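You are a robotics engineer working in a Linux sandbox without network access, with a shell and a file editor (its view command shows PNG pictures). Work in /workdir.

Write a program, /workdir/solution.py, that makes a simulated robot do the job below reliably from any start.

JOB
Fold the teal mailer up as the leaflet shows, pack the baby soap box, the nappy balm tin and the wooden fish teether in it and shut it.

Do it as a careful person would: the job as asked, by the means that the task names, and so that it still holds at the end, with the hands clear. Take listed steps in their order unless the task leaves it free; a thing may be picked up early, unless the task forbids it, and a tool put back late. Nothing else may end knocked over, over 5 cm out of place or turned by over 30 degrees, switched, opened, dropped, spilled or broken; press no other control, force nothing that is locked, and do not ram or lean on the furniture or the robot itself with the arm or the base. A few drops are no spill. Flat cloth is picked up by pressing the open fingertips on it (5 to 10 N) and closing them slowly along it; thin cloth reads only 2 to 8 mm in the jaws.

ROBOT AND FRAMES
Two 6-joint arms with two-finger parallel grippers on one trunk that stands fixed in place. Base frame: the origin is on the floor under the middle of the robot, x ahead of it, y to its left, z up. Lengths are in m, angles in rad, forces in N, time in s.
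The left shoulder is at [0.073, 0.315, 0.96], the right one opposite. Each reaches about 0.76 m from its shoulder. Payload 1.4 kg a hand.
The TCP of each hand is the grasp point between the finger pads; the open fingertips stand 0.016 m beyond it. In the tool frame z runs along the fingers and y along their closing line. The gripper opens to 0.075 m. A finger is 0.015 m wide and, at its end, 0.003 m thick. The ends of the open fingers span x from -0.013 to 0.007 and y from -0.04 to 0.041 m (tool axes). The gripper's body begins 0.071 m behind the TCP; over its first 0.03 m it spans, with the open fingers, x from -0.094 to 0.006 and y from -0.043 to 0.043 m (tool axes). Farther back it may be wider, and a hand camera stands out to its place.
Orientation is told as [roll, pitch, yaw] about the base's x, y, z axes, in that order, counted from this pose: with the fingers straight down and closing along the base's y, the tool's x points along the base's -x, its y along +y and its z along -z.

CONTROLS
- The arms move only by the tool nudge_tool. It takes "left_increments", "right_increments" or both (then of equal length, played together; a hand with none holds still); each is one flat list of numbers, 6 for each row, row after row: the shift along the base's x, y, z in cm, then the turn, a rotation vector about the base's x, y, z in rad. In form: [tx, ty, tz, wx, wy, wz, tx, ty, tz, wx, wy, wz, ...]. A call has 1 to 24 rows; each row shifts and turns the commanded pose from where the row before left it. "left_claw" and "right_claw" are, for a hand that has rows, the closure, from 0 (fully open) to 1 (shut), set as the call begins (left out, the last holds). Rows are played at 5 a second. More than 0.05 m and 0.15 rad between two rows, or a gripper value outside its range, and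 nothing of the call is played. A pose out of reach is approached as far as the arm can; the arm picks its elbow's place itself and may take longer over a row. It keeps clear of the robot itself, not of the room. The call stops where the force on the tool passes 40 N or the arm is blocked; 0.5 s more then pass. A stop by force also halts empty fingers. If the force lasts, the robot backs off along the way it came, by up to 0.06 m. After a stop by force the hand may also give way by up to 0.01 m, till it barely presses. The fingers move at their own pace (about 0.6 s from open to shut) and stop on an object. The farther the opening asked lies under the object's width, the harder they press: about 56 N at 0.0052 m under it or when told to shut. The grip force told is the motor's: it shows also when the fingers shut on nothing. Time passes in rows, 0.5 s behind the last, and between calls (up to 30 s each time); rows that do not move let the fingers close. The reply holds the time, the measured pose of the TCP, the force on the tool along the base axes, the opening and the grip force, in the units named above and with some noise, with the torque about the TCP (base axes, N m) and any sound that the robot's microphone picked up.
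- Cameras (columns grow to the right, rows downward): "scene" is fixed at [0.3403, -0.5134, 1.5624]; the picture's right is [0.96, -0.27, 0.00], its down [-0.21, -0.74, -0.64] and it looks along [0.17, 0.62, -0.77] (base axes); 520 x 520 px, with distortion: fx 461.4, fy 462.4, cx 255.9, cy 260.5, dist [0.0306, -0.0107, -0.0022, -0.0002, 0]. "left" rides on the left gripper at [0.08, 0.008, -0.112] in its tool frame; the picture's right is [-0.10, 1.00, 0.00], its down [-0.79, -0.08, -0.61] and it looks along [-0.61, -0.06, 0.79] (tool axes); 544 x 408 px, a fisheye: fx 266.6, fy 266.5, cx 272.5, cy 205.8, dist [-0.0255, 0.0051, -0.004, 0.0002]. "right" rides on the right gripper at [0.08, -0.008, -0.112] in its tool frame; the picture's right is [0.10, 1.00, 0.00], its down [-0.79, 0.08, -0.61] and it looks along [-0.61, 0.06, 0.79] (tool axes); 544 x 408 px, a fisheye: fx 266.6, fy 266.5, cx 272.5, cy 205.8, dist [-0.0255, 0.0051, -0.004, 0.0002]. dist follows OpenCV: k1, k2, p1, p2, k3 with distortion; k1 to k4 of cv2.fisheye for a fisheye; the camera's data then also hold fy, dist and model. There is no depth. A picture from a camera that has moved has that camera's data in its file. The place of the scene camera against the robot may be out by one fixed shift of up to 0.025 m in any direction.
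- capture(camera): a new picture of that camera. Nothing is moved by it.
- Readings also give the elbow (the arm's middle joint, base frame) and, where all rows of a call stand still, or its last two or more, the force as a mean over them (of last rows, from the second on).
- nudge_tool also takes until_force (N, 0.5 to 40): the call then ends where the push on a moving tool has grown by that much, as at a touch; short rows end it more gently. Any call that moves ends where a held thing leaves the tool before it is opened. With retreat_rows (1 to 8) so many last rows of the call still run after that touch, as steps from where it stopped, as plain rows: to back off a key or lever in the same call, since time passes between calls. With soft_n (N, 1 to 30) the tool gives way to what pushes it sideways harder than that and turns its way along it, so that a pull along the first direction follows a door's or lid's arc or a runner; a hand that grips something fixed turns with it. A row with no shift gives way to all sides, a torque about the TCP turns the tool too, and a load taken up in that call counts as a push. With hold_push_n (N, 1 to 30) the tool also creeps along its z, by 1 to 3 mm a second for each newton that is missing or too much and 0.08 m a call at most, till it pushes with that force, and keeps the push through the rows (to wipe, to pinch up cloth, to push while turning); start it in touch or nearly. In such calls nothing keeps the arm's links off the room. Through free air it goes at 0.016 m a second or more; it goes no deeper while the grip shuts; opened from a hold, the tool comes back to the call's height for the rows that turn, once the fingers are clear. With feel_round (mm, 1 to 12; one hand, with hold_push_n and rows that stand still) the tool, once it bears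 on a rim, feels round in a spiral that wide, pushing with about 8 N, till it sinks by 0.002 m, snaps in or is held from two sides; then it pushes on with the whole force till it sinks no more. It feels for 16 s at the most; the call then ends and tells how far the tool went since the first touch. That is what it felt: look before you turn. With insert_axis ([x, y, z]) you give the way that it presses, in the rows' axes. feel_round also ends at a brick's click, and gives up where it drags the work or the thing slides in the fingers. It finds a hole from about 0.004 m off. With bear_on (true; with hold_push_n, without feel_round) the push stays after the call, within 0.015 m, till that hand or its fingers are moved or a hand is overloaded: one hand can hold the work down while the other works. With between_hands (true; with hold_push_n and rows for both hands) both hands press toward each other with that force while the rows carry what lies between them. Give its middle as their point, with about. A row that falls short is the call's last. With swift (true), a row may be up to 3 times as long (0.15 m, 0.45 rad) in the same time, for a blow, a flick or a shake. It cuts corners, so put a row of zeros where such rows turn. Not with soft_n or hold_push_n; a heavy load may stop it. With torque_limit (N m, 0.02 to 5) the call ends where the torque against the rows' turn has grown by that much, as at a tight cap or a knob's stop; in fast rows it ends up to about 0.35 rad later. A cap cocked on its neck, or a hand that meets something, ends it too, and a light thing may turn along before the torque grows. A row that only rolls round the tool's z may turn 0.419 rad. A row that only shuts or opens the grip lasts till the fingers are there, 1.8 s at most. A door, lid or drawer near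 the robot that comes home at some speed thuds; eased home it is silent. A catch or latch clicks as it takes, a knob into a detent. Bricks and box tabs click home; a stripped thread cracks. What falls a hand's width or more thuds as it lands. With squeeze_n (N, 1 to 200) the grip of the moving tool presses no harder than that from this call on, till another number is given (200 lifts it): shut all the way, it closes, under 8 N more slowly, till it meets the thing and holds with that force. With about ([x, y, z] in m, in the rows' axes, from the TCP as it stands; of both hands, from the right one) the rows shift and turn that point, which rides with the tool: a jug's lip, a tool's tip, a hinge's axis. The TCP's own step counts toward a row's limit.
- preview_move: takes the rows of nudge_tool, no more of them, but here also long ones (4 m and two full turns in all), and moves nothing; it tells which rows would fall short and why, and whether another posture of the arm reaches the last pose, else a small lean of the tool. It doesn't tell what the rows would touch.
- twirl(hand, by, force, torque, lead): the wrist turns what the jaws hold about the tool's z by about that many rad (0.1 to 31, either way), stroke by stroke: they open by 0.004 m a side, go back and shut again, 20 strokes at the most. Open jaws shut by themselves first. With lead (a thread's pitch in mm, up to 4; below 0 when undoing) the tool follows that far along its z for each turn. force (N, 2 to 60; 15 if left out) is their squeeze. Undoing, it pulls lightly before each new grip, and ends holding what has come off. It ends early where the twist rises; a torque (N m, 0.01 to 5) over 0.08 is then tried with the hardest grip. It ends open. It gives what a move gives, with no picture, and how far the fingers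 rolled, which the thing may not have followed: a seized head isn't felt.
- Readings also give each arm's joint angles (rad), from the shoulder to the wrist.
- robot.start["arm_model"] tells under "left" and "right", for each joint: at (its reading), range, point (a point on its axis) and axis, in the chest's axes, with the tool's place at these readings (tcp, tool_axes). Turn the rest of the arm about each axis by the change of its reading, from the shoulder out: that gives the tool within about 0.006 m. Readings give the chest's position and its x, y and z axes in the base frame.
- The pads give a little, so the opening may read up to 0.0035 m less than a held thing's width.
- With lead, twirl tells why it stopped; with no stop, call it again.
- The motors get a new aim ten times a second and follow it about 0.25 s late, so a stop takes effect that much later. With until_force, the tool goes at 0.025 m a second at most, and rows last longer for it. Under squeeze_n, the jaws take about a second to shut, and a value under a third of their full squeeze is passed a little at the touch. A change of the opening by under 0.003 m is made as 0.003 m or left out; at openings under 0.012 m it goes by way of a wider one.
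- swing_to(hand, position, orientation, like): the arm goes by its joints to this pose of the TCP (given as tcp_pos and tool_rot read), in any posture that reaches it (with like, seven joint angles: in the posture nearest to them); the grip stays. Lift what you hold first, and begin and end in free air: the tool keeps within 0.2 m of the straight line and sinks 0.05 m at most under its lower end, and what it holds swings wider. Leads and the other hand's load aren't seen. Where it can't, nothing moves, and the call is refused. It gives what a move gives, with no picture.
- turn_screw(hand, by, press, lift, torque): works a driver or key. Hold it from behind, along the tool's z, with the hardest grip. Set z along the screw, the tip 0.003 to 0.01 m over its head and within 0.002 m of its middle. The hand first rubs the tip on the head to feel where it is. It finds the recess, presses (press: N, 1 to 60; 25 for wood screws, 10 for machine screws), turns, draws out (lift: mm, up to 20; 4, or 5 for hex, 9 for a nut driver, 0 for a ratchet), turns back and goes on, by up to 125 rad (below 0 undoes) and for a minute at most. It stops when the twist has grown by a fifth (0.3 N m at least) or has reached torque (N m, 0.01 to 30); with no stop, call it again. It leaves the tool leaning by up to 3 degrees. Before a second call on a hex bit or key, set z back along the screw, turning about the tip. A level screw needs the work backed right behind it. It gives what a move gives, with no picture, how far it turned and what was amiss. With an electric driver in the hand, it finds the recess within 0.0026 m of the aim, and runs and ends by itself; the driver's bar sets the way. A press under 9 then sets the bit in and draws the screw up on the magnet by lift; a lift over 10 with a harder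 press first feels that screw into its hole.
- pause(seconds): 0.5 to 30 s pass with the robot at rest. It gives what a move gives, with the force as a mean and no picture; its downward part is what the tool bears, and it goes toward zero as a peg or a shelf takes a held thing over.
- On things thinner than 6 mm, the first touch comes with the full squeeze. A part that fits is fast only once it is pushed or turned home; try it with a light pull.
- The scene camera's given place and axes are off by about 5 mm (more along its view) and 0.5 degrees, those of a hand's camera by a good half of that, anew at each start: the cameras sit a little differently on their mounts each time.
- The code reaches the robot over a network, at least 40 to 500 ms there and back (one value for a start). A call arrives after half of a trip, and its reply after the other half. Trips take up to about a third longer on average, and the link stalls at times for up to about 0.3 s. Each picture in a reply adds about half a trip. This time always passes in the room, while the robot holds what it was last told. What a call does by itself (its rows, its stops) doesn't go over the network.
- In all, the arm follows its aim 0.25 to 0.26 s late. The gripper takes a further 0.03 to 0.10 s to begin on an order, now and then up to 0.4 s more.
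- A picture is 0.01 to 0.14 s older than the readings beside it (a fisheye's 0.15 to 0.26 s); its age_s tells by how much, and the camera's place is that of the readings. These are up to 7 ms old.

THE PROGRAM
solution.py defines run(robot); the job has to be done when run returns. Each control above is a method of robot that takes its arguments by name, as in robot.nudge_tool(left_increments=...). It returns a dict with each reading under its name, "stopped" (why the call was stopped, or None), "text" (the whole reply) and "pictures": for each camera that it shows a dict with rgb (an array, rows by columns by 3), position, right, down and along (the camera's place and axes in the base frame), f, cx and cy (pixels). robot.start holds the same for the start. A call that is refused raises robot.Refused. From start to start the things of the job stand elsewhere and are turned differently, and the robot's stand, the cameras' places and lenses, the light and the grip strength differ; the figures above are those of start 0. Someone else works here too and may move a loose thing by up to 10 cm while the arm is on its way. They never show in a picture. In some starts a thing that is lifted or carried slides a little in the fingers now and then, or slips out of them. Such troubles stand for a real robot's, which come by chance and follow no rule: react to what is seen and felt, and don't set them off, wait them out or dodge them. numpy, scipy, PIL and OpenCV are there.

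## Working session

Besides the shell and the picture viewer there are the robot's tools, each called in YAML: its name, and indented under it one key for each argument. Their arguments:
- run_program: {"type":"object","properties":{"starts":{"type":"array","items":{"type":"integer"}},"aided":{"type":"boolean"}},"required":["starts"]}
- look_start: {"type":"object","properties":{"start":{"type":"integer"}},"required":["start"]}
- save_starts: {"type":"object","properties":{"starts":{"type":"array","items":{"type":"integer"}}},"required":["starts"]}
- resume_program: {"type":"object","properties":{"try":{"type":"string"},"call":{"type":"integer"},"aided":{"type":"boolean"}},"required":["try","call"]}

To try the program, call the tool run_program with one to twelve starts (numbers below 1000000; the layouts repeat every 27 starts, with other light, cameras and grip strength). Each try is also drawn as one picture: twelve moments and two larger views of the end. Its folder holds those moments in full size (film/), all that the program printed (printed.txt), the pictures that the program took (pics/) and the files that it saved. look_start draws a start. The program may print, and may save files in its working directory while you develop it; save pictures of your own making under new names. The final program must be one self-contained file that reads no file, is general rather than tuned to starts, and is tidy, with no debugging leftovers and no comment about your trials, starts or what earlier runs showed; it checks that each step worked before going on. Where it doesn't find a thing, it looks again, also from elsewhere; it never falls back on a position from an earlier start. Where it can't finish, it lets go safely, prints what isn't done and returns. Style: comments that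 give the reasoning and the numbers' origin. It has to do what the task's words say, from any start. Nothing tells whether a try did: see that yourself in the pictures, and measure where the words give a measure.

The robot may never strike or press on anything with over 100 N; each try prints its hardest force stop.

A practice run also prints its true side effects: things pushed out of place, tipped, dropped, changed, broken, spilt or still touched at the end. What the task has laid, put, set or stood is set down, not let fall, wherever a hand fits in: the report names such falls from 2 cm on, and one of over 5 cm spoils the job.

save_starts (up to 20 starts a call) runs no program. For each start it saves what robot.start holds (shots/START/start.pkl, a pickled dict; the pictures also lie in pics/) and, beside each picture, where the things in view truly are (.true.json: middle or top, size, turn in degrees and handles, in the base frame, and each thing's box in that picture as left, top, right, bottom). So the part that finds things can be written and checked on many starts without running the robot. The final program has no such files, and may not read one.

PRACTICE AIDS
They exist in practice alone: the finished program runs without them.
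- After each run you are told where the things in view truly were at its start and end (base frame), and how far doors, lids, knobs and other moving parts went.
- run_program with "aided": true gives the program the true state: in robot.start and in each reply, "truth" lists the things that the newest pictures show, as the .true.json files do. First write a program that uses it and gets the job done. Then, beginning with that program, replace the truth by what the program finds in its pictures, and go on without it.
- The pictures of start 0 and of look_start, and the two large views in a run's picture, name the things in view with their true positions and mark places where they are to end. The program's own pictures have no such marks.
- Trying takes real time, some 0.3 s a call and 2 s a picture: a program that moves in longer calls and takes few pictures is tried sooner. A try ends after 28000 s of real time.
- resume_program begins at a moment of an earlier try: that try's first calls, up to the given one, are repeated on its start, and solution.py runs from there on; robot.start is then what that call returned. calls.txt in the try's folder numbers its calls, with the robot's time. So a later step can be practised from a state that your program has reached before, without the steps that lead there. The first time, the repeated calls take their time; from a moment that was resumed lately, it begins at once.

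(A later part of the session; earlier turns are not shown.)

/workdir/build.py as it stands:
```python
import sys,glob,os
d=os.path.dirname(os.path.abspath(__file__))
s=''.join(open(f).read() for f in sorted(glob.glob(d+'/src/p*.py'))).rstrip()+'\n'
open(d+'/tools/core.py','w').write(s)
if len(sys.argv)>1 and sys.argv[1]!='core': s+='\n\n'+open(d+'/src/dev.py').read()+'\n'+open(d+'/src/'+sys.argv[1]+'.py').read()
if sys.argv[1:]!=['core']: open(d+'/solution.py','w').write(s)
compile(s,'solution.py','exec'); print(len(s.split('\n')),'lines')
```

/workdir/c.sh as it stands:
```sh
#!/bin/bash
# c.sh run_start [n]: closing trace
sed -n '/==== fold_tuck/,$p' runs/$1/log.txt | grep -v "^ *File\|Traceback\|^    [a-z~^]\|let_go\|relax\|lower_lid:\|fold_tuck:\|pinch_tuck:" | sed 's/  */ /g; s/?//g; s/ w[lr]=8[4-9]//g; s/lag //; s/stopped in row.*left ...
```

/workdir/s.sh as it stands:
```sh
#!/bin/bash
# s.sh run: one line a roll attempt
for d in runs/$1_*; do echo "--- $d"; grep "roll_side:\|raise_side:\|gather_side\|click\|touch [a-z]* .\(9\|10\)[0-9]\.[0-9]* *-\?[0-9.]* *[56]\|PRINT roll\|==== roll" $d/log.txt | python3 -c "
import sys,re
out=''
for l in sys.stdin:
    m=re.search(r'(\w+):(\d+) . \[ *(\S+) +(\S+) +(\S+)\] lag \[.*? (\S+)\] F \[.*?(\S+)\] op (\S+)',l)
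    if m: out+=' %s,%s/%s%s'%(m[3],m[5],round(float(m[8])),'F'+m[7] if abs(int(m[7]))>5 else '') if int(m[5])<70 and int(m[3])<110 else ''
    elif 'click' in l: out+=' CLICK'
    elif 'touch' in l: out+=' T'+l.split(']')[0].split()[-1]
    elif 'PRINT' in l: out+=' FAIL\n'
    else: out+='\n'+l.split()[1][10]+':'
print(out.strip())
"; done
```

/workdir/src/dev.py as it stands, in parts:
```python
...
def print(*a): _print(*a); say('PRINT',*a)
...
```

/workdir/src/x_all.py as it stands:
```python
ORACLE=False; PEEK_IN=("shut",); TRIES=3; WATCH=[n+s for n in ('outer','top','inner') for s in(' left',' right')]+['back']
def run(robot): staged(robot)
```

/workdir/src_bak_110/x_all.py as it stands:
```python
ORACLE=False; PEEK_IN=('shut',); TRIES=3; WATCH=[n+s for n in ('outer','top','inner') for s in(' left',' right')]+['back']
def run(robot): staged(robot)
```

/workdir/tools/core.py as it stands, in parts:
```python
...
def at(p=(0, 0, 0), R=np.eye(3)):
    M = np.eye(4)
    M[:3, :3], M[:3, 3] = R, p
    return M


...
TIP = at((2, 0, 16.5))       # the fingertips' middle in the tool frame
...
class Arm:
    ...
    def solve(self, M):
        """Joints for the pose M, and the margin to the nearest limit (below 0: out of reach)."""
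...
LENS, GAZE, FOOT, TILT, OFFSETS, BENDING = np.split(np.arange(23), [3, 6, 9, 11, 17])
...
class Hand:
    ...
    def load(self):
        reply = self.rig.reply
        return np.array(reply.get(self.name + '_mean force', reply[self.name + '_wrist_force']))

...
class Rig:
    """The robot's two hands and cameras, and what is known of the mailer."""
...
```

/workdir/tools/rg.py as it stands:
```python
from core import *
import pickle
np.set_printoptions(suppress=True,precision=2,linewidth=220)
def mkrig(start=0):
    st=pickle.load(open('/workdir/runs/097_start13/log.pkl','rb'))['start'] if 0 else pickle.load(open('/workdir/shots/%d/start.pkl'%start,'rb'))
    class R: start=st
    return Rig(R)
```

resume_program:
  try: "111_start15"
  call: 759
  aided: true

```text
start 15: the program ran to its end; ended at 1239 s after 100 calls; force stops 0; side effects: none; picture: runs/117_start15/film.png
truly, at the start (base frame, m): teal mailer middle [0.398, 0.097, 0.741], turned -104.0 degrees; baby soap box middle [0.689, 0.457, 0.749], turned 110.0 degrees; teal mailer inside top [0.402, 0.096, 0.743], turned -104.0 degrees; nappy balm tin middle [0.53, 0.39, 0.749], turned -118.0 degrees; wooden fish teether middle [0.469, -0.148, 0.749], turned 128.0 degrees; teal mailer right front ear middle [0.29, -0.005, 0.741], turned to -0.0 degrees (shut 90.0, open 0.0); teal mailer right outer wall middle [0.367, -0.032, 0.741], turned to 0.0 degrees (shut 90.0, open 0.0); teal mailer right wall top middle [0.359, -0.064, 0.741], turned to 0.0 degrees (shut 90.0, open 0.0); teal mailer right inner wall middle [0.352, -0.095, 0.741], turned to 0.0 degrees (shut 90.0, open 0.0); teal mailer front wall middle [0.318, 0.116, 0.741], turned to -0.0 degrees (shut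 90.0, open 0.0); teal mailer right back ear middle [0.448, -0.043, 0.741], turned to 0.0 degrees (shut 90.0, open 0.0); teal mailer back wall middle [0.479, 0.077, 0.741], turned to -0.0 degrees (shut 90.0, open 0.0); teal mailer right lid wing middle [0.532, -0.052, 0.741], turned to 0.0 degrees (shut 90.0, open 0.0); teal mailer left front ear middle [0.348, 0.236, 0.741], turned to -0.0 degrees (shut 90.0, open 0.0); teal mailer left outer wall middle [0.429, 0.225, 0.741], turned to -0.0 degrees (shut 90.0, open 0.0); teal mailer lid middle [0.558, 0.058, 0.741], turned to -0.0 degrees (shut 90.0, open 0.0)
truly, at the end (base frame, m): teal mailer middle [0.397, -0.003, 0.741], turned -88.0 degrees; baby soap box middle [0.398, 0.056, 0.752], turned 179.0 degrees; teal mailer inside top [0.401, -0.003, 0.743], turned -88.0 degrees; nappy balm tin middle [0.4, -0.065, 0.752], turned -116.0 degrees; wooden fish teether middle [0.402, -0.003, 0.752], turned -178.0 degrees; teal mailer right wall top middle [0.4, -0.103, 0.799], turned to 93.3 degrees (shut 90.0, open 0.0); teal mailer left wall top middle [0.394, 0.097, 0.8], turned to 81.7 degrees (shut 90.0, open 0.0); teal mailer right outer wall middle [0.4, -0.107, 0.771], turned to 89.5 degrees (shut 90.0, open 0.0); teal mailer right lid wing middle [0.4, -0.096, 0.776], turned to 88.9 degrees (shut 90.0, open 0.0); teal mailer right inner wall middle [0.4, -0.1, 0.771], turned to 86.0 degrees (shut 90.0, open 0.0); teal mailer left outer wall middle [0.394, 0.1, 0.771], turned to 89.6 degrees (shut 90.0, open 0.0); teal mailer left inner wall middle [0.394, 0.093, 0.772], turned to 97.5 degrees (shut 90.0, open 0.0); teal mailer lid middle [0.397, -0.003, 0.797], turned to 91.2 degrees (shut 90.0, open 0.0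); teal mailer front wall middle [0.343, -0.005, 0.77], turned to 89.1 degrees (shut 90.0, open 0.0); teal mailer tuck flap middle [0.346, -0.005, 0.769], turned to 88.4 degrees (shut 90.0, open 0.0); teal mailer back wall middle [0.45, -0.002, 0.771], turned to 91.3 degrees (shut 90.0, open 0.0)
truly, parts that move: teal mailer right front ear turns from 90 (shut) to 0 (open) degrees: -0 at the start, -0 to 89.5 on the way, 89.5 at the end; teal mailer right outer wall turns from 90 (shut) to 0 (open) degrees: 0 at the start, 0 to 89.5 on the way, 89.5 at the end; teal mailer right wall top turns from 90 (shut) to 0 (open) degrees: 0 at the start, 0 to 93.7 on the way, 93.3 at the end; teal mailer right inner wall turns from 90 (shut) to 0 (open) degrees: 0 at the start, 0 to 86 on the way, 86 at the end; teal mailer front wall turns from 90 (shut) to 0 (open) degrees: -0 at the start, -0 to 89.9 on the way, 89.1 at the end; teal mailer right back ear turns from 90 (shut) to 0 (open) degrees: 0 at the start, 0 to 0 on the way, 0 at the end; teal mailer back wall turns from 90 (shut) to 0 (open) degrees: -0 at the start, -0 to 91.3 on the way, 91.3 at the end; teal mailer right lid wing turns from 90 (shut) to 0 (open) degrees: 0 at the start, 0 to 88.9 on the way, 88.9 at the end
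ok 859
```

```bash
cd /workdir; ./c.sh 117_start15 | tail -22
```

```text
 #816 tuck_in:1832 r [-28 -12 100] [-2 4 3] F [-2 -1 2] op 34.8 lid=52 tuck=129 box(1 -4 -0.2)
 #818 tuck_in:1833 r [-28 -13 100] [-2 2 2] F [-1 0 1] op 28.1 lid=53 tuck=137 box(1 -4 -0.4)
#820 look tuck_in right 101/108 err (-2 5 -0.2) moved (-1 2 -0.1) back 92/89 lid 51/53 tuck 130/137 wr 87/88 wl 86/89 | off: il 90/97 tl 90/81 
 #823 tuck_in:1836 r [-28 -24 74] [-2 2 1] F [ 3 -3 6] op 28.5 lid=73 tuck=136 box(2 -5 0.2)
 #825 tuck_in:1840 r [-28 -26 73] [-2 1 2] F [ 1 -2 1] op 33.7 lid=71 tuck=129 box(2 -5 0.2)
 #827 tuck_in:1840 r [-27 -30 73] [-3 3 3] F [ 4 -4 4] op 44.0 lid=70 tuck=113 box(2 -5 0.4)
 #829 tuck_in:1841 r [-30 -34 79] [ 0 -7 -3] F [ 2 -2 2] op 52.2 lid=66 tuck=104 box(2 -5 0.2)
 #831 tuck_in:1842 r [-30 -39 80] [ 0 -8 -2] F [1 0 3] op 59.9 lid=70 tuck=103 box(2 -5 0.2)
 #835 shut_lid:1864 l [ 97 -27 63] [0 1 1] F [2 0 0] op 0.0 lid=71 tuck=103 box(2 -5 0.2)
 #837 shut_lid:1864 l [131 -36 110] [ 1 -1 2] F [-1 1 -2] op 0.0 lid=71 tuck=103 box(2 -5 0.2)
 #839 shut_lid:1865 l [131 -36 128] [1 0 2] F [ 0 -1 -2] op 0.0 lid=71 tuck=103 box(2 -5 0.2)
 #841 shut_lid:1865 l [330 -41 199] [ 2 -1 1] F [-1 -2 0] op 0.0 lid=71 tuck=103 box(2 -5 0.2)
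 #843 shut_lid:1869 r [-31 -41 76] [ 1 -8 -2] F [0 1 5] op 59.9 lid=75 tuck=101 box(2 -5 0.2)
 #845 shut_lid:1869 r [-30 -43 65] [ 0 -7 -2] F [2 0 4] op 59.9 lid=85 tuck=94 box(2 -5 0.2)
 #847 shut_lid:1869 r [-27 -46 61] [-3 -4 3] F [-1 2 8] op 59.9 lid=91 tuck=88 box(5 -9 0.2)
 #849 see_lid:1847 r [-29 -49 162] [-1 -1 3] F [ 1 0 -2] op 59.9 lid=91 tuck=88 box(5 -9 0.2)
 #851 see_lid:1848 r [ 60 100 164] [0 0 1] F [ 1 -5 -1] op 0.0 lid=91 tuck=88 box(5 -9 0.2)
#854 look see_lid right 315/420 err (1 -0 0.1) moved (6 -9 0.3) | off: il 90/97 tl 90/81 
 #857 see_lid:1851 r [ 55 111 184] [-1 -2 1] F [-1 4 1] op 0.0 lid=91 tuck=88 box(-1 0 -0.1)
#857 see_lid 89 true 91
 #859 shut_lid:1875 r [321 -41 199] [ 0 -1 1] F [0 3 1] op 0.0 lid=91 tuck=88 box(-1 0 -0.1)
PRINT ok 859
```

```bash
cd /workdir; sed -i 's/PEEK_IN=("shut",)/PEEK_IN=("roll","shut")/' src/x_all.py; python3 build.py x_all
```

```text
2098 lines
```

run_program:
  starts: [27,28,29,30,31,32]
  aided: true

```text
start 27: the program ran to its end; ended at 967 s after 722 calls; force stops 0; side effects: none; picture: runs/118_start27/film.png
truly, at the start (base frame, m): teal mailer middle [0.458, 0.062, 0.741], turned -74.0 degrees; baby soap box middle [0.396, 0.492, 0.749], turned 87.0 degrees; teal mailer inside top [0.462, 0.063, 0.743], turned -74.0 degrees; nappy balm tin middle [0.54, 0.346, 0.749], turned -96.0 degrees; wooden fish teether middle [0.424, -0.245, 0.749], turned 64.0 degrees; teal mailer left front ear middle [0.345, 0.157, 0.741], turned to -0.0 degrees (shut 90.0, open 0.0); teal mailer left inner wall middle [0.403, 0.25, 0.741], turned to 0.0 degrees (shut 90.0, open 0.0); teal mailer left wall top middle [0.412, 0.22, 0.741], turned to 0.0 degrees (shut 90.0, open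 0.0); teal mailer left outer wall middle [0.421, 0.189, 0.741], turned to -0.0 degrees (shut 90.0, open 0.0); teal mailer left back ear middle [0.502, 0.203, 0.741], turned to 0.0 degrees (shut 90.0, open 0.0); teal mailer front wall middle [0.379, 0.038, 0.741], turned to 0.0 degrees (shut 90.0, open 0.0); teal mailer back wall middle [0.538, 0.085, 0.741], turned to -0.0 degrees (shut 90.0, open 0.0); teal mailer left lid wing middle [0.585, 0.217, 0.741], turned to 0.0 degrees (shut 90.0, open 0.0); teal mailer lid middle [0.616, 0.108, 0.741], turned to -0.0 degrees (shut 90.0, open 0.0); teal mailer right front ear middle [0.415, -0.08, 0.741], turned to -0.0 degrees (shut 90.0, open 0.0); teal mailer right outer wall middle [0.496, -0.065, 0.741], turned to -0.0 degrees (shut 90.0, open 0.0)
truly, at the end (base frame, m): teal mailer middle [0.408, -0.017, 0.741], turned -90.0 degrees; baby soap box middle [0.405, 0.041, 0.752], turned -3.0 degrees; teal mailer inside top [0.412, -0.017, 0.743], turned -90.0 degrees; nappy balm tin middle [0.411, -0.08, 0.752], turned -96.0 degrees; wooden fish teether middle [0.412, -0.017, 0.752], turned 0.0 degrees; teal mailer right wall top middle [0.407, -0.117, 0.799], turned to 93.0 degrees (shut 90.0, open 0.0); teal mailer right outer wall middle [0.407, -0.12, 0.771], turned to 89.5 degrees (shut 90.0, open 0.0); teal mailer right lid wing middle [0.408, -0.109, 0.776], turned to 88.9 degrees (shut 90.0, open 0.0); teal mailer right inner wall middle [0.407, -0.113, 0.771], turned to 86.3 degrees (shut 90.0, open 0.0); teal mailer left wall top middle [0.408, 0.083, 0.799], turned to 93.5 degrees (shut 90.0, open 0.0); teal mailer left outer wall middle [0.408, 0.087, 0.771], turned to 89.5 degrees (shut 90.0, open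 0.0); teal mailer left inner wall middle [0.408, 0.079, 0.771], turned to 85.8 degrees (shut 90.0, open 0.0); teal mailer lid middle [0.408, -0.017, 0.797], turned to 91.1 degrees (shut 90.0, open 0.0); teal mailer front wall middle [0.353, -0.017, 0.77], turned to 89.1 degrees (shut 90.0, open 0.0); teal mailer tuck flap middle [0.356, -0.017, 0.769], turned to 88.5 degrees (shut 90.0, open 0.0); teal mailer back wall middle [0.461, -0.017, 0.771], turned to 91.3 degrees (shut 90.0, open 0.0)
truly, parts that move: teal mailer left front ear turns from 90 (shut) to 0 (open) degrees: -0 at the start, -0 to 163.2 on the way, 89.5 at the end; teal mailer left inner wall turns from 90 (shut) to 0 (open) degrees: 0 at the start, 0 to 111.4 on the way, 85.8 at the end; teal mailer left wall top turns from 90 (shut) to 0 (open) degrees: 0 at the start, 0 to 95 on the way, 93.5 at the end; teal mailer left outer wall turns from 90 (shut) to 0 (open) degrees: -0 at the start, -0 to 90.5 on the way, 89.5 at the end; teal mailer left back ear turns from 90 (shut) to 0 (open) degrees: 0 at the start, -40.4 to 162.6 on the way, 89.5 at the end; teal mailer front wall turns from 90 (shut) to 0 (open) degrees: 0 at the start, 0 to 117.1 on the way, 89.1 at the end; teal mailer back wall turns from 90 (shut) to 0 (open) degrees: -0 at the start, -0 to 161.8 on the way, 91.3 at the end; teal mailer left lid wing turns from 90 (shut) to 0 (open) degrees: 0 at the start, 0 to 161 on the way, 88.9 at the end
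ok 722

start 28: the program ran to its end; ended at 1032 s after 813 calls; force stops 0; side effects: none; picture: runs/118_start28/film.png
truly, at the start (base frame, m): teal mailer middle [0.41, -0.003, 0.741], turned -109.0 degrees; baby soap box middle [0.739, 0.185, 0.749], turned -154.0 degrees; teal mailer inside top [0.414, -0.004, 0.743], turned -109.0 degrees; nappy balm tin middle [0.506, 0.282, 0.749], turned 142.0 degrees; wooden fish teether middle [0.5, -0.291, 0.749], turned -83.0 degrees; teal mailer right front ear middle [0.292, -0.092, 0.741], turned to -0.0 degrees (shut 90.0, open 0.0); teal mailer right wall top middle [0.356, -0.158, 0.741], turned to 0.0 degrees (shut 90.0, open 0.0); teal mailer right inner wall middle [0.345, -0.188, 0.741], turned to 0.0 degrees (shut 90.0, open 0.0); teal mailer right outer wall middle [0.366, -0.128, 0.741], turned to -0.0 degrees (shut 90.0, open 0.0); teal mailer right back ear middle [0.446, -0.146, 0.741], turned to 0.0 degrees (shut 90.0, open 0.0); teal mailer front wall middle [0.332, 0.025, 0.741], turned to -0.0 degrees (shut 90.0, open 0.0); teal mailer back wall middle [0.488, -0.03, 0.741], turned to -0.0 degrees (shut 90.0, open 0.0); teal mailer right lid wing middle [0.528, -0.164, 0.741], turned to 0.0 degrees (shut 90.0, open 0.0); teal mailer lid middle [0.565, -0.057, 0.741], turned to -0.0 degrees (shut 90.0, open 0.0); teal mailer left front ear middle [0.374, 0.141, 0.741], turned to -0.0 degrees (shut 90.0, open 0.0); teal mailer left outer wall middle [0.454, 0.122, 0.741], turned to -0.0 degrees (shut 90.0, open 0.0)
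truly, at the end (base frame, m): teal mailer middle [0.411, -0.016, 0.741], turned -91.0 degrees; baby soap box middle [0.417, 0.042, 0.752], turned 176.0 degrees; teal mailer inside top [0.415, -0.016, 0.743], turned -91.0 degrees; nappy balm tin middle [0.414, -0.08, 0.752], turned 143.0 degrees; wooden fish teether middle [0.415, -0.017, 0.752], turned 1.0 degrees; teal mailer right wall top middle [0.409, -0.117, 0.799], turned to 92.5 degrees (shut 90.0, open 0.0); teal mailer right outer wall middle [0.409, -0.12, 0.771], turned to 89.5 degrees (shut 90.0, open 0.0); teal mailer right lid wing middle [0.41, -0.109, 0.776], turned to 88.9 degrees (shut 90.0, open 0.0); teal mailer right inner wall middle [0.409, -0.113, 0.771], turned to 86.8 degrees (shut 90.0, open 0.0); teal mailer left wall top middle [0.412, 0.084, 0.799], turned to 93.0 degrees (shut 90.0, open 0.0); teal mailer left outer wall middle [0.412, 0.087, 0.771], turned to 89.5 degrees (shut 90.0, open 0.0); teal mailer left inner wall middle [0.412, 0.08, 0.771], turned to 86.3 degrees (shut 90.0, open 0.0); teal mailer left lid wing middle [0.413, 0.076, 0.776], turned to 88.9 degrees (shut 90.0, open 0.0); teal mailer lid middle [0.411, -0.016, 0.797], turned to 91.0 degrees (shut 90.0, open 0.0); teal mailer front wall middle [0.356, -0.016, 0.77], turned to 89.1 degrees (shut 90.0, open 0.0); teal mailer tuck flap middle [0.359, -0.016, 0.77], turned to 88.6 degrees (shut 90.0, open 0.0)
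truly, parts that move: teal mailer right front ear turns from 90 (shut) to 0 (open) degrees: -0 at the start, -0 to 172 on the way, 89.5 at the end; teal mailer right wall top turns from 90 (shut) to 0 (open) degrees: 0 at the start, 0 to 100.3 on the way, 92.5 at the end; teal mailer right inner wall turns from 90 (shut) to 0 (open) degrees: 0 at the start, 0 to 108.7 on the way, 86.8 at the end; teal mailer right outer wall turns from 90 (shut) to 0 (open) degrees: -0 at the start, -0 to 90.4 on the way, 89.5 at the end; teal mailer right back ear turns from 90 (shut) to 0 (open) degrees: 0 at the start, -78.7 to 164.7 on the way, 89.5 at the end; teal mailer front wall turns from 90 (shut) to 0 (open) degrees: -0 at the start, -0 to 116.8 on the way, 89.1 at the end; teal mailer back wall turns from 90 (shut) to 0 (open) degrees: -0 at the start, -0 to 161.4 on the way, 91.3 at the end; teal mailer right lid wing turns from 90 (shut) to 0 (open) degrees: 0 at the start, -14.7 to 168.6 on the way, 88.9 at the end
lift_wing: the lid wing has not come up; trying again
ok 813

start 29: the program ran to its end; ended at 895 s after 697 calls; force stops 0; side effects: none; picture: runs/118_start29/film.png
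truly, at the start (base frame, m): teal mailer middle [0.475, -0.01, 0.741], turned -78.0 degrees; baby soap box middle [0.482, 0.403, 0.749], turned 49.0 degrees; teal mailer inside top [0.479, -0.009, 0.743], turned -78.0 degrees; nappy balm tin middle [0.683, 0.265, 0.749], turned 96.0 degrees; wooden fish teether middle [0.64, -0.411, 0.749], turned 165.0 degrees; teal mailer right front ear middle [0.422, -0.148, 0.741], turned to -0.0 degrees (shut 90.0, open 0.0); teal mailer front wall middle [0.395, -0.028, 0.741], turned to -0.0 degrees (shut 90.0, open 0.0); teal mailer left front ear middle [0.369, 0.093, 0.741], turned to -0.0 degrees (shut 90.0, open 0.0); teal mailer right outer wall middle [0.504, -0.139, 0.741], turned to -0.0 degrees (shut 90.0, open 0.0); teal mailer right wall top middle [0.511, -0.171, 0.741], turned to 0.0 degrees (shut 90.0, open 0.0); teal mailer left inner wall middle [0.433, 0.182, 0.741], turned to 0.0 degrees (shut 90.0, open 0.0); teal mailer left wall top middle [0.44, 0.151, 0.741], turned to 0.0 degrees (shut 90.0, open 0.0); teal mailer right inner wall middle [0.518, -0.202, 0.741], turned to 0.0 degrees (shut 90.0, open 0.0); teal mailer left outer wall middle [0.447, 0.119, 0.741], turned to -0.0 degrees (shut 90.0, open 0.0); teal mailer right back ear middle [0.582, -0.113, 0.741], turned to 0.0 degrees (shut 90.0, open 0.0); teal mailer back wall middle [0.557, 0.008, 0.741], turned to -0.0 degrees (shut 90.0, open 0.0)
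truly, at the end (base frame, m): teal mailer middle [0.411, -0.01, 0.741], turned -91.0 degrees; baby soap box middle [0.413, 0.048, 0.752], turned -4.0 degrees; teal mailer inside top [0.415, -0.01, 0.743], turned -91.0 degrees; nappy balm tin middle [0.413, -0.072, 0.752], turned 97.0 degrees; wooden fish teether middle [0.414, -0.009, 0.752], turned 179.0 degrees; teal mailer right wall top middle [0.409, -0.11, 0.799], turned to 92.7 degrees (shut 90.0, open 0.0); teal mailer right outer wall middle [0.409, -0.114, 0.771], turned to 89.5 degrees (shut 90.0, open 0.0); teal mailer left wall top middle [0.413, 0.09, 0.799], turned to 93.2 degrees (shut 90.0, open 0.0); teal mailer right lid wing middle [0.41, -0.102, 0.776], turned to 88.9 degrees (shut 90.0, open 0.0); teal mailer right inner wall middle [0.409, -0.106, 0.771], turned to 86.6 degrees (shut 90.0, open 0.0); teal mailer left outer wall middle [0.413, 0.094, 0.771], turned to 89.5 degrees (shut 90.0, open 0.0); teal mailer left inner wall middle [0.413, 0.086, 0.771], turned to 86.1 degrees (shut 90.0, open 0.0); teal mailer lid middle [0.411, -0.01, 0.797], turned to 91.2 degrees (shut 90.0, open 0.0); teal mailer front wall middle [0.356, -0.009, 0.77], turned to 89.1 degrees (shut 90.0, open 0.0); teal mailer tuck flap middle [0.359, -0.009, 0.769], turned to 88.4 degrees (shut 90.0, open 0.0); teal mailer back wall middle [0.464, -0.011, 0.771], turned to 91.3 degrees (shut 90.0, open 0.0)
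truly, parts that move: teal mailer right front ear turns from 90 (shut) to 0 (open) degrees: -0 at the start, -0 to 172 on the way, 89.5 at the end; teal mailer front wall turns from 90 (shut) to 0 (open) degrees: -0 at the start, -0 to 116.9 on the way, 89.1 at the end; teal mailer left front ear turns from 90 (shut) to 0 (open) degrees: -0 at the start, -0 to 160.5 on the way, 89.5 at the end; teal mailer right outer wall turns from 90 (shut) to 0 (open) degrees: -0 at the start, -0 to 90.4 on the way, 89.5 at the end; teal mailer right wall top turns from 90 (shut) to 0 (open) degrees: 0 at the start, 0 to 100.2 on the way, 92.7 at the end; teal mailer left inner wall turns from 90 (shut) to 0 (open) degrees: 0 at the start, 0 to 103.5 on the way, 86.1 at the end; teal mailer left wall top turns from 90 (shut) to 0 (open) degrees: 0 at the start, 0 to 94.2 on the way, 93.2 at the end; teal mailer right inner wall turns from 90 (shut) to 0 (open) degrees: 0 at the start, 0 to 99.6 on the way, 86.6 at the end
ok 697

start 30: the program ran to its end; ended at 1256 s after 944 calls; force stops 0; side effects: none; picture: runs/118_start30/film.png
truly, at the start (base frame, m): teal mailer middle [0.425, -0.005, 0.741], turned -33.0 degrees; baby soap box middle [0.639, 0.298, 0.749], turned 55.0 degrees; teal mailer inside top [0.427, -0.002, 0.743], turned -33.0 degrees; nappy balm tin middle [0.313, 0.283, 0.749], turned 126.0 degrees; wooden fish teether middle [0.446, -0.379, 0.749], turned -23.0 degrees; teal mailer front wall middle [0.38, -0.074, 0.741], turned to 0.0 degrees (shut 90.0, open 0.0); teal mailer left front ear middle [0.277, -0.005, 0.741], turned to -0.0 degrees (shut 90.0, open 0.0); teal mailer left inner wall middle [0.26, 0.103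, 0.741], turned to 0.0 degrees (shut 90.0, open 0.0); teal mailer left wall top middle [0.287, 0.085, 0.741], turned to 0.0 degrees (shut 90.0, open 0.0); teal mailer left back ear middle [0.366, 0.131, 0.741], turned to 0.0 degrees (shut 90.0, open 0.0); teal mailer left outer wall middle [0.314, 0.068, 0.741], turned to -0.0 degrees (shut 90.0, open 0.0); teal mailer right front ear middle [0.484, -0.141, 0.741], turned to -0.0 degrees (shut 90.0, open 0.0); teal mailer left lid wing middle [0.421, 0.195, 0.741], turned to 0.0 degrees (shut 90.0, open 0.0); teal mailer right outer wall middle [0.536, -0.077, 0.741], turned to -0.0 degrees (shut 90.0, open 0.0); teal mailer back wall middle [0.47, 0.065, 0.741], turned to -0.0 degrees (shut 90.0, open 0.0); teal mailer right wall top middle [0.563, -0.095, 0.741], turned to 0.0 degrees (shut 90.0, open 0.0)
truly, at the end (base frame, m): teal mailer middle [0.412, -0.009, 0.741], turned -92.0 degrees; baby soap box middle [0.418, 0.05, 0.752], turned -5.0 degrees; teal mailer inside top [0.416, -0.009, 0.743], turned -92.0 degrees; nappy balm tin middle [0.416, -0.072, 0.752], turned 67.0 degrees; wooden fish teether middle [0.42, -0.01, 0.752], turned -2.0 degrees; teal mailer right wall top middle [0.409, -0.109, 0.799], turned to 93.1 degrees (shut 90.0, open 0.0); teal mailer right outer wall middle [0.409, -0.112, 0.771], turned to 89.5 degrees (shut 90.0, open 0.0); teal mailer left wall top middle [0.415, 0.092, 0.799], turned to 93.9 degrees (shut 90.0, open 0.0); teal mailer right lid wing middle [0.41, -0.101, 0.776], turned to 88.9 degrees (shut 90.0, open 0.0); teal mailer right inner wall middle [0.409, -0.105, 0.771], turned to 86.1 degrees (shut 90.0, open 0.0); teal mailer left outer wall middle [0.415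, 0.095, 0.771], turned to 89.5 degrees (shut 90.0, open 0.0); teal mailer left lid wing middle [0.416, 0.084, 0.776], turned to 88.9 degrees (shut 90.0, open 0.0); teal mailer left inner wall middle [0.415, 0.088, 0.771], turned to 85.4 degrees (shut 90.0, open 0.0); teal mailer lid middle [0.412, -0.009, 0.797], turned to 90.9 degrees (shut 90.0, open 0.0); teal mailer front wall middle [0.358, -0.007, 0.77], turned to 89.1 degrees (shut 90.0, open 0.0); teal mailer tuck flap middle [0.361, -0.007, 0.77], turned to 88.6 degrees (shut 90.0, open 0.0)
truly, parts that move: teal mailer front wall turns from 90 (shut) to 0 (open) degrees: 0 at the start, 0 to 116.7 on the way, 89.1 at the end; teal mailer left front ear turns from 90 (shut) to 0 (open) degrees: -0 at the start, -0 to 161 on the way, 89.5 at the end; teal mailer left inner wall turns from 90 (shut) to 0 (open) degrees: 0 at the start, 0 to 110.9 on the way, 85.4 at the end; teal mailer left wall top turns from 90 (shut) to 0 (open) degrees: 0 at the start, 0 to 95 on the way, 93.9 at the end; teal mailer left back ear turns from 90 (shut) to 0 (open) degrees: 0 at the start, -39.8 to 165.1 on the way, 89.5 at the end; teal mailer left outer wall turns from 90 (shut) to 0 (open) degrees: -0 at the start, -0 to 90.5 on the way, 89.5 at the end; teal mailer right front ear turns from 90 (shut) to 0 (open) degrees: -0 at the start, -0 to 172 on the way, 89.5 at the end; teal mailer left lid wing turns from 90 (shut) to 0 (open) degrees: 0 at the start, 0 to 161.5 on the way, 88.9 at the end
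pack: a move was stopped (stopped in row 2 (left hand): the held thing left the tool; the commanded pose is now the measured one); trying again
shut_lid: the lid has not come down; trying again
ok 944

start 31: the program ran to its end; ended at 366 s after 254 calls; force stops 1, the hardest at 46 N; side effects: gift mailer is still touched; gift mailer right dust is still touched; picture: runs/118_start31/film.png
truly, at the start (base frame, m): teal mailer middle [0.388, 0.018, 0.741], turned -97.0 degrees; baby soap box middle [0.534, 0.366, 0.749], turned -170.0 degrees; teal mailer inside top [0.392, 0.017, 0.743], turned -97.0 degrees; nappy balm tin middle [0.571, 0.229, 0.749], turned 136.0 degrees; wooden fish teether middle [0.424, -0.294, 0.749], turned -43.0 degrees; teal mailer left front ear middle [0.322, 0.15, 0.741], turned to -0.0 degrees (shut 90.0, open 0.0); teal mailer left wall top middle [0.408, 0.181, 0.741], turned to 0.0 degrees (shut 90.0, open 0.0); teal mailer left outer wall middle [0.404, 0.149, 0.741], turned to -0.0 degrees (shut 90.0, open 0.0); teal mailer left inner wall middle [0.412, 0.213, 0.741], turned to 0.0 degrees (shut 90.0, open 0.0); teal mailer left back ear middle [0.484, 0.13, 0.741], turned to 0.0 degrees (shut 90.0, open 0.0); teal mailer front wall middle [0.306, 0.028, 0.741], turned to -0.0 degrees (shut 90.0, open 0.0); teal mailer back wall middle [0.47, 0.007, 0.741], turned to -0.0 degrees (shut 90.0, open 0.0); teal mailer left lid wing middle [0.565, 0.11, 0.741], turned to 0.0 degrees (shut 90.0, open 0.0); teal mailer lid middle [0.551, -0.002, 0.741], turned to -0.0 degrees (shut 90.0, open 0.0); teal mailer right front ear middle [0.292, -0.095, 0.741], turned to -0.0 degrees (shut 90.0, open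 0.0); teal mailer right outer wall middle [0.372, -0.114, 0.741], turned to -0.0 degrees (shut 90.0, open 0.0)
truly, at the end (base frame, m): teal mailer middle [0.347, -0.011, 0.741], turned -93.0 degrees; baby soap box middle [0.534, 0.366, 0.749], turned -170.0 degrees; teal mailer inside top [0.351, -0.011, 0.743], turned -93.0 degrees; nappy balm tin middle [0.415, 0.376, 0.749], turned 137.0 degrees; wooden fish teether middle [0.549, -0.301, 0.749], turned 2.0 degrees; teal mailer right lid wing middle [0.424, -0.126, 0.849], turned to 29.9 degrees (shut 90.0, open 0.0); teal mailer back wall middle [0.405, -0.014, 0.77], turned to 81.0 degrees (shut 90.0, open 0.0); teal mailer front wall middle [0.264, -0.006, 0.742], turned to 1.0 degrees (shut 90.0, open 0.0); teal mailer right back ear middle [0.413, -0.133, 0.766], turned to -39.5 degrees (shut 90.0, open 0.0); teal mailer left outer wall middle [0.354, 0.121, 0.742], turned to 0.1 degrees (shut 90.0, open 0.0); teal mailer left back ear middle [0.426, 0.103, 0.766], turned to -40.6 degrees (shut 90.0, open 0.0); teal mailer lid middle [0.439, -0.016, 0.842], turned to -24.8 degrees (shut 90.0, open 0.0); teal mailer left front ear middle [0.272, 0.117, 0.742], turned to 0.1 degrees (shut 90.0, open 0.0); teal mailer left wall top middle [0.356, 0.154, 0.742], turned to -0.0 degrees (shut 90.0, open 0.0); teal mailer right outer wall middle [0.339, -0.143, 0.742], turned to 0.1 degrees (shut 90.0, open 0.0); teal mailer tuck flap middle [0.482, -0.018, 0.907], turned to 0.1 degrees (shut 90.0, open 0.0)
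truly, parts that move: teal mailer left front ear turns from 90 (shut) to 0 (open) degrees: -0 at the start, -0 to 0.1 on the way, 0.1 at the end; teal mailer left wall top turns from 90 (shut) to 0 (open) degrees: 0 at the start, 0 to 0 on the way, -0 at the end; teal mailer left outer wall turns from 90 (shut) to 0 (open) degrees: -0 at the start, -0 to 0.7 on the way, 0.1 at the end; teal mailer left inner wall turns from 90 (shut) to 0 (open) degrees: 0 at the start, 0 to 0 on the way, 0 at the end; teal mailer left back ear turns from 90 (shut) to 0 (open) degrees: 0 at the start, -65.3 to 0.1 on the way, -40.6 at the end; teal mailer front wall turns from 90 (shut) to 0 (open) degrees: -0 at the start, -0 to 2.8 on the way, 1 at the end; teal mailer back wall turns from 90 (shut) to 0 (open) degrees: -0 at the start, -0 to 161.9 on the way, 81 at the end; teal mailer left lid wing turns from 90 (shut) to 0 (open) degrees: 0 at the start, -1.5 to 0.1 on the way, -1.5 at the end
raise_back: a move was stopped (it fell short); trying again
raise_back: a move was stopped (stopped in row 3 (left hand): the force on the tool passed its limit at 46 N (the readings are from after the stop); the commanded pose is now the measured one); trying again
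FAILED in raise_back 251 Failed('a move was stopped (it fell short)')

start 32: the program ran to its end; ended at 1240 s after 710 calls; force stops 0; side effects: none; picture: runs/118_start32/film.png
truly, at the start (base frame, m): teal mailer middle [0.35, 0.091, 0.741], turned -97.0 degrees; baby soap box middle [0.483, 0.306, 0.749], turned -83.0 degrees; teal mailer inside top [0.354, 0.091, 0.743], turned -97.0 degrees; nappy balm tin middle [0.387, 0.392, 0.749], turned -67.0 degrees; wooden fish teether middle [0.468, -0.344, 0.749], turned -24.0 degrees; teal mailer right front ear middle [0.253, -0.021, 0.741], turned to -0.0 degrees (shut 90.0, open 0.0); teal mailer left outer wall middle [0.367, 0.223, 0.741], turned to -0.0 degrees (shut 90.0, open 0.0); teal mailer left front ear middle [0.284, 0.224, 0.741], turned to -0.0 degrees (shut 90.0, open 0.0); teal mailer left wall top middle [0.371, 0.255, 0.741], turned to 0.0 degrees (shut 90.0, open 0.0); teal mailer right outer wall middle [0.333, -0.04, 0.741], turned to 0.0 degrees (shut 90.0, open 0.0); teal mailer right wall top middle [0.329, -0.072, 0.741], turned to 0.0 degrees (shut 90.0, open 0.0); teal mailer left inner wall middle [0.375, 0.286, 0.741], turned to 0.0 degrees (shut 90.0, open 0.0); teal mailer right inner wall middle [0.325, -0.104, 0.741], turned to 0.0 degrees (shut 90.0, open 0.0); teal mailer left back ear middle [0.446, 0.204, 0.741], turned to 0.0 degrees (shut 90.0, open 0.0); teal mailer front wall middle [0.268, 0.102, 0.741], turned to -0.0 degrees (shut 90.0, open 0.0); teal mailer right back ear middle [0.415, -0.042, 0.741], turned to 0.0 degrees (shut 90.0, open 0.0)
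truly, at the end (base frame, m): teal mailer middle [0.403, -0.002, 0.741], turned -89.0 degrees; baby soap box middle [0.407, 0.057, 0.752], turned -5.0 degrees; teal mailer inside top [0.407, -0.002, 0.743], turned -89.0 degrees; nappy balm tin middle [0.404, -0.065, 0.752], turned -68.0 degrees; wooden fish teether middle [0.408, -0.003, 0.752], turned 3.0 degrees; teal mailer right wall top middle [0.404, -0.103, 0.799], turned to 92.8 degrees (shut 90.0, open 0.0); teal mailer left wall top middle [0.402, 0.098, 0.799], turned to 93.2 degrees (shut 90.0, open 0.0); teal mailer right outer wall middle [0.404, -0.106, 0.771], turned to 89.5 degrees (shut 90.0, open 0.0); teal mailer left outer wall middle [0.402, 0.101, 0.771], turned to 89.5 degrees (shut 90.0, open 0.0); teal mailer right lid wing middle [0.404, -0.095, 0.776], turned to 88.9 degrees (shut 90.0, open 0.0); teal mailer right inner wall middle [0.404, -0.099, 0.771], turned to 86.5 degrees (shut 90.0, open 0.0); teal mailer left lid wing middle [0.402, 0.09, 0.776], turned to 88.9 degrees (shut 90.0, open 0.0); teal mailer left inner wall middle [0.402, 0.094, 0.771], turned to 86.1 degrees (shut 90.0, open 0.0); teal mailer lid middle [0.403, -0.002, 0.797], turned to 91.1 degrees (shut 90.0, open 0.0); teal mailer front wall middle [0.348, -0.003, 0.77], turned to 89.1 degrees (shut 90.0, open 0.0); teal mailer tuck flap middle [0.351, -0.003, 0.769], turned to 88.5 degrees (shut 90.0, open 0.0)
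truly, parts that move: teal mailer right front ear turns from 90 (shut) to 0 (open) degrees: -0 at the start, -0 to 172 on the way, 89.5 at the end; teal mailer left outer wall turns from 90 (shut) to 0 (open) degrees: -0 at the start, -0 to 90.5 on the way, 89.5 at the end; teal mailer left front ear turns from 90 (shut) to 0 (open) degrees: -0 at the start, -0 to 164.5 on the way, 89.5 at the end; teal mailer left wall top turns from 90 (shut) to 0 (open) degrees: 0 at the start, 0 to 99.8 on the way, 93.2 at the end; teal mailer right outer wall turns from 90 (shut) to 0 (open) degrees: 0 at the start, 0 to 90.4 on the way, 89.5 at the end; teal mailer right wall top turns from 90 (shut) to 0 (open) degrees: 0 at the start, 0 to 100.2 on the way, 92.8 at the end; teal mailer left inner wall turns from 90 (shut) to 0 (open) degrees: 0 at the start, 0 to 110.8 on the way, 86.1 at the end; teal mailer right inner wall turns from 90 (shut) to 0 (open) degrees: 0 at the start, 0 to 99.1 on the way, 86.5 at the end
ok 710
```

```bash
cd /workdir; ./s.sh 118
```

```text
--- runs/118_start27
T6.
l: 55,38/3 53,36/3F25 81,69/22 86,66/68 87,49/68 85,51/49 93,57/31 98,60/20 99,46/21F16 95,48/31 92,15/31 96,17/23 99,19/15 101,19/9 104,13/9F10 CLICK 105,6/9F9 104,6/26 T63.5 99,63/0F27
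r: 50,47/3F10 46,39/3F20 83,67/21 85,66/68 86,50/68 88,50/48 95,55/32 99,59/20 100,46/20F11 94,53/32 92,19/29 95,21/23 99,23/15 99,23/12 CLICK 105,15/9 103,18/26 T63.8 99,63/0F22 T63.7
--- runs/118_start28
T4.
l: 56,40/3F6 56,37/3F24 82,69/22 83,66/68 85,50/68 86,50/48 95,56/31 99,60/20 99,46/21F16 95,49/31 92,15/31 96,16/21 100,17/14 101,18/9 CLICK 106,8/9F8 105,8/26 T64.2 108,63/0F29
r: 48,46/2F8 44,38/3F20 83,68/22 86,65/68 87,49/68 88,50/48 95,54/31 99,60/18 99,47/20F14 94,52/31 91,19/31 96,21/21 98,23/15 99,23/13 101,22/9F13 104,19/9F10 105,17/9F11 103,23/26 CLICK T62.2 98,62/0F21 T62.3 T62.8
--- runs/118_start29
l: 53,40/3 54,37/3F24 82,68/22 85,66/68 86,49/68 88,50/48 97,53/31 99,58/20 99,48/21F20 96,48/31 93,16/31 96,17/23 100,19/16 102,19/9 105,17/9F16 CLICK 105,15/9F19 105,16/26 T64.7 101,64/0F28
r: 47,48/3F9 42,40/3F20 82,67/22 84,66/68 86,48/68 88,49/48 95,53/31 99,57/19 99,46/20F18 94,50/31 91,18/31 95,19/22 CLICK 98,21/15 101,21/9 99,25/26 T63.4 95,63/0F24 T63.2 T64.2
--- runs/118_start30
T5.2 T5.
l: 53,40/3F6 56,36/3F27 82,69/22 85,65/68 86,49/68 86,51/48 94,55/29 97,59/20F8 97,46/22F20 94,46/31 91,13/31 95,14/23 98,15/14 100,15/9 CLICK 102,6/9F13 107,6/26 T64.3 95,63/0F30
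r: 48,44/3F7 47,37/3F21 82,66/22 82,66/68 84,49/68 87,50/49 94,55/31 98,58/20 100,45/21F11 94,51/31 91,18/31 95,19/24 99,21/15 100,21/12 104,18/9F12 105,16/9F13 106,14/9F12 103,16/26 CLICK T62.8 100,62/0F24 T62.3 T63.8
--- runs/118_start31

--- runs/118_start32
T5.1
l: 53,40/3F6 54,36/3F26 82,67/22 84,65/68 85,49/68 86,50/48 94,54/29 99,57/19 98,47/20F22 94,47/31 92,14/31 95,16/23 99,17/14 101,17/9 CLICK 104,7/9 102,7/26 T64.1 98,63/0F29
r: 47,46/3F8 45,38/3F19 82,67/22 83,67/68 84,49/68 87,50/48 95,55/31 99,58/18 100,47/19F16 95,52/31 92,19/31 95,20/23 CLICK 100,22/15 102,21/9 101,22/26 T62.1 100,63/0F27 T63.2
```

```bash
cd /workdir; sed -n '/==== slide_blank/,$p' runs/118_start31/log.txt | grep -v "^ *File\|Traceback\|^    [a-z~^]\|relax\|lift_wing:\|seek" | sed 's/  */ /g; s/?//g; s/lag //' | cut -c1-210 | head -75
```

```text
==== slide_blank at call 59, t=92, real 49
#74 sight right True surprise 5 err (0 -0 0.0) mid [435. 6.] yaw -97.6
#79 picked wooden fish teether 45.1
#83 released soap(-363 103 9 y-73 t0) balm(-232 156 9 y-127 t0) fish(297 199 9 y99 t0)
#91 picked nappy balm tin 48.4
#95 released soap(-363 103 9 y-73 t0) balm(-359 -17 9 y-126 t0) fish(297 199 9 y99 t0)
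#101 sight right True surprise 5 err (-0 -0 0.0) mid [435. 6.] yaw -97.6
#107 touch left [85. 62. 5.5] F [-0. 2. 8.]
#114 touch right [72.9 49.9 3.8] F [-1. 4. 7.]
#118 sight right True surprise 1 err (-1 -0 0.3) mid [427. 1.] yaw -93.1
#124 touch left [79.6 52.5 6.1] F [-1. 1. 8.]
#130 touch right [78.1 43.7 4.3] F [1. 2. 9.]
#134 sight right True surprise 1 err (-1 -0 0.1) mid [425. 1.] yaw -91.7
==== lift_wing at call 135, t=194, real 103
#138 look lift_wing right 239/245 err (-1 -0 0.0) moved (-0 -0 -0.1) wr 0/0 | off: 
#147 touch left [-13. 170.1 8.4] F [ 2. -1. 20.]
#153 touch right [150. 172.1 3.1] F [ 0. -1. 5.]
#163 touch right [150.7 170.3 2.8] F [1. 2. 1.]
#169 look lift_wing right 121/128 err (-1 -1 0.2) moved (3 4 -0.4) wr 51/50 | off: 
==== raise_back at call 171, t=241, real 131
#181 touch left [ 16. -28.7 5.9] F [ 0. -5. 24.]
#184 look raise_back right 161/168 err (0 1 -0.0) moved (0 -1 0.0) wr 51/50 | off: 
 #186 raise_back:1336 r [134 168 51] [-1 3 1] F [ 0 -5 2] op 20.0 
 #187 raise_back:1337 r [105 171 19] [ 0 0 -1] F [ 1 -2 2] op 20.0 
 #188 raise_back:1338 r [105 172 19] [ 0 -1 -2] F [0 0 2] op 2.2 
 #189 raise_back:1342 r [109 167 46] [-2 -4 2] F [-2 4 -3] op 2.2 
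 #190 raise_back:1342 r [110 155 70] [-2 -8 4] F [-5 5 -7] op 2.2 
 #191 raise_back:1342 r [112 138 89] [ -4 -12 3] F [-3 8 -7] op 2.2 
 #192 raise_back:1342 r [114 112 101] [ -6 -15 2] F [ 1 8 -5] op 2.2 
 #193 raise_back:1342 r [117 87 110] [ -7 -20 -4] F [8 9 2] op 2.2 
 #194 raise_back:1342 r [118 44 109] [-5 -6 -8] F [12 8 2] op 2.2 
 #195 raise_back:1342 r [119 13 94] [-3 0 -5] F [10 9 4] op 2.2 
 #196 raise_back:1342 r [118 1 88] [ 1 -1 -11] F [ 7 8 13] op 2.2 
 #197 raise_back:1342 r [118 -7 78] [ 2 0 -14] F [12 8 21] op 2.2 
 #198 raise_back:1342 r [118 -12 70] [ 5 1 -14] F [ 7 8 24] op 2.2 
 #199 raise_back:1342 r [118 -13 69] [ 7 2 -13] F [ 3 4 28] op 2.2 
 #200 raise_back:1347 r [108 76 118] [-2 -4 -5] F [3 1 5] op 2.2 
 ! 201 right hand out of reach, approached as far as the arm can: row 1 (row 1: the arm can't take that pose from this posture; short by 0.0 m and 0.052 rad)
 #201 raise_back:1350 r [108 74 116] [0 0 0] F [1 0 1] op 25.1 
PRINT raise_back: a move was stopped (it fell short); trying again
 #203 let_go:1902 l [ 16 -23 14] [ 1 -5 -9] F [ 0 4 15] op 23.5 
 #204 let_go:1903 l [ 40 -89 13] [-10 26 26] F [-2 3 2] op 24.6 
 #206 let_go:1902 r [107 73 115] [1 1 1] F [0 0 0] op 50.2 
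 #207 let_go:1903 r [142 48 138] [ 2 -1 0] F [-1 1 -1] op 50.2 
 #208 let_go:1906 l [ 52 -99 34] [-22 37 35] F [ 0 1 -2] op 25.1 
 #209 let_go:1907 l [ 50 -100 94] [-20 38 36] F [ 0 0 -2] op 25.1 
 #210 let_go:1907 l [348 -67 165] [-18 32 35] F [0 0 1] op 25.1 
 #211 let_go:1906 r [142 45 167] [2 2 1] F [0 2 0] op 50.2 
 #212 let_go:1907 r [325 -13 201] [ 4 2 -1] F [-1 -3 -2] op 50.2 
 ! 216 stopped in row 3 (left hand): the force on the tool passed its limit at 46 N (the readings are from after the stop); the commanded pose is now the measured one
PRINT raise_back: a move was stopped (stopped in row 3 (left hand): the force on the tool passed its limit at 46 N (the readings are from after the stop); the commanded pose is now the measured one); trying aga
 #218 let_go:1902 l [ 19 -32 16] [ 9 -8 -11] F [ 0 0 -1] op 25.1 
 #219 let_go:1903 l [ 28 -61 52] [ 10 -10 -10] F [-1 1 -2] op 25.1 
 #221 let_go:1902 r [326 -11 203] [ 0 -1 -2] F [0 1 0] op 75.0 
 #222 let_go:1903 r [326 -17 252] [ 0 0 -1] F [ 1 0 -2] op 75.0 
 #223 let_go:1906 l [ 29 -62 83] [ 9 -9 -10] F [-1 1 -2] op 25.1 
 #224 let_go:1907 l [ 30 -64 139] [ 8 -8 -9] F [-1 0 -3] op 25.1 
 #225 let_go:1907 l [323 -23 212] [ 7 -12 -12] F [ 0 -2 -2] op 25.1 
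 #226 let_go:1907 r [330 -13 204] [-1 1 -4] F [1 0 1] op 75.0 
#236 touch left [ 13.5 -26.8 5.4] F [ 0. -7. 26.]
#239 look raise_back right 66/120 err (-6 27 -1.2) moved (10 -10 -3.6) wr 1/4 back 104/79 lid -52/-28 | off: bel 0/-32 ber 0/-34 
 #241 raise_back:1336 r [158 70 98] [0 0 0] F [1 1 0] op 20.0 
 #242 raise_back:1337 r [115 70 95] [-2 1 3] F [ 1 3 -1] op 20.0 
 #243 raise_back:1338 r [114 69 96] [-1 2 2] F [1 0 0] op 2.2 
 #244 raise_back:1342 r [115 39 105] [-2 -1 -4] F [7 2 4] op 2.2 
 #245 raise_back:1342 r [114 10 96] [ 1 3 -7] F [10 1 6] op 2.2 
 #246 raise_back:1342 r [115 -9 85] [ 2 8 -8] F [ 8 -2 8] op 2.2 
 #247 raise_back:1342 r [116 -19 72] [ 3 11 -8] F [ 7 -5 11] op 2.2 
 #248 raise_back:1342 r [114 -19 73] [ 6 9 -17] F [ 9 -6 28] op 2.2 
 #249 raise_back:1342 r [114 -20 72] [ 8 10 -16] F [ 5 -9 30] op 2.2 
 #250 raise_back:1347 r [107 63 107] [-1 9 6] F [ 3 -1 1] op 2.2 
 ! 251 right hand out of reach, approached as far as the arm can: row 1 (row 1: the arm can't take that pose from this posture; short by 0.0 m and 0.052 rad)
 #251 raise_back:1350 r [107 62 106] [0 0 0] F [0 0 0] op 25.1 
 ~~~~~^^^^^^^^^^^^^^^^^^
<run_path>.Failed: a move was stopped (it fell short)
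```

```bash
cd /workdir; grep -h "out of reach\|short" runs/*/log.txt runs/*/printed.txt 2>/dev/null | sed 's/^ *! [0-9]* //; s/[0-9][0-9.]*/N/g' | cut -c1-260 | sort | uniq -c | sort -rn | head -12; cd tools; python3 - <<'E'
from rg import *
st=pickle.load(open('/workdir/runs/118_start31/log.pkl','rb'))['start']
class R: start=st
rig=Rig(R); h=rig.right
S=pickle.load(open('/workdir/runs/118_start31/states.pkl','rb'))
print(h.arm.limits.T)
for k,b in S:
    s=pickle.loads(b)
    if 196<=s[3]<=201:
        c=s[1]['hands'][1]['command']; print(s[3],h.arm.solve(c@TIP), s[1]['rig']['box'][:2,3], s[1]['hands'][1]['arm']['errors'][OFFSETS])
        R=Rotation.from_euler('xyz',k[10:13]).as_matrix(); print('   ',h.arm.solve(at(1000*k[4:7],R@np.diag([-1.,1,-1]))@TIP))
E
```

```text
     13   ! ["right hand out of reach, approached as far as the arm can: row N (row N: the arm would meet the robot's body; short by N m and N rad)"]
      7     raise Failed('a move was stopped (%s)' % (self.reply['stopped'] or 'it fell short'))
      2 right hand out of reach, approached as far as the arm can: row N (row N: the arm can't take that pose from this posture; short by N m and N rad)
      2 <run_path>.Failed: a move was stopped (it fell short)
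      2 (N, N, -N) [ N  N  N -N  N -N] right hand would fall short: row N (row N: the arm would meet the robot's body; short by N m and N rad; no clear posture reaches the last pose from here; it does with the tool turned by [-N, N, -N] rad about the base axes)
      2   ! ['right hand out of reach, approached as far as the arm can: row N (row N: the arm would meet the other arm; short by N m and N rad)']
      2   ! ["right hand out of reach, approached as far as the arm can: row N (row N: the arm would meet the robot's body; short by N m and N rad)", 'stops so far: N']
      1 {'stopped': None, 'text': 'right hand would fall short: row N, N, N (row N: the arm would meet the other arm; short by N m and N rad; no clear posture reaches the last pose from here)', 'right hand would fall short': 'row N, N, N (row N: the arm would meet the
      1 right hand would fall short: row N, N, N (row N: the arm would meet the other arm; short by N m and N rad; no clear posture reaches the last pose from here)
      1 right hand out of reach, approached as far as the arm can: row N (row N: joint N at its end (N is at the shoulder); short by N m and N rad)
      1 raise_back: a move was stopped (it fell short); trying again
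      1 pack: a move was stopped (it fell short); trying again
[[-2.58 -1.54  0.03 -1.54  0.03 -2.06]
 [ 3.02  2.06  3.05  1.54  3.11  2.06]]
196 (array([ 0.14,  0.52,  2.07,  0.73,  0.46, -1.64]), np.float64(0.4202923285955231)) [383.18  -1.47] [-0.    0.01 -0.   -0.02  0.04  0.04]
    (array([ 0.12,  0.51,  2.05,  0.6 ,  0.43, -1.72]), np.float64(0.34308659613693915))
197 (array([ 0.15,  0.53,  2.12,  0.71,  0.53, -1.76]), np.float64(0.29862739629569734)) [383.18  -1.47] [-0.    0.01 -0.   -0.02  0.04  0.04]
    (array([ 0.13,  0.51,  2.1 ,  0.58,  0.44, -1.84]), np.float64(0.22159533818826627))
198 (array([ 0.15,  0.53,  2.18,  0.63,  0.57, -1.77]), np.float64(0.29258973839778046)) [383.18  -1.47] [-0.    0.01 -0.   -0.02  0.04  0.04]
    (array([ 0.13,  0.51,  2.15,  0.51,  0.44, -1.85]), np.float64(0.20475403084073607))
199 (array([ 0.14,  0.53,  2.18,  0.64,  0.62, -1.78]), np.float64(0.2844111311793476)) [383.18  -1.47] [-0.    0.01 -0.   -0.02  0.04  0.04]
    (array([ 0.12,  0.52,  2.14,  0.51,  0.44, -1.87]), np.float64(0.19364633793012098))
200 (array([ 0.21,  0.33,  2.36, -0.53,  0.94,  0.07]), np.float64(0.6911995657191952)) [383.18  -1.47] [-0.    0.01 -0.   -0.02  0.04  0.04]
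    (array([ 0.2 ,  0.34,  2.37, -0.55,  0.93,  0.02]), np.float64(0.688059653894928))
```

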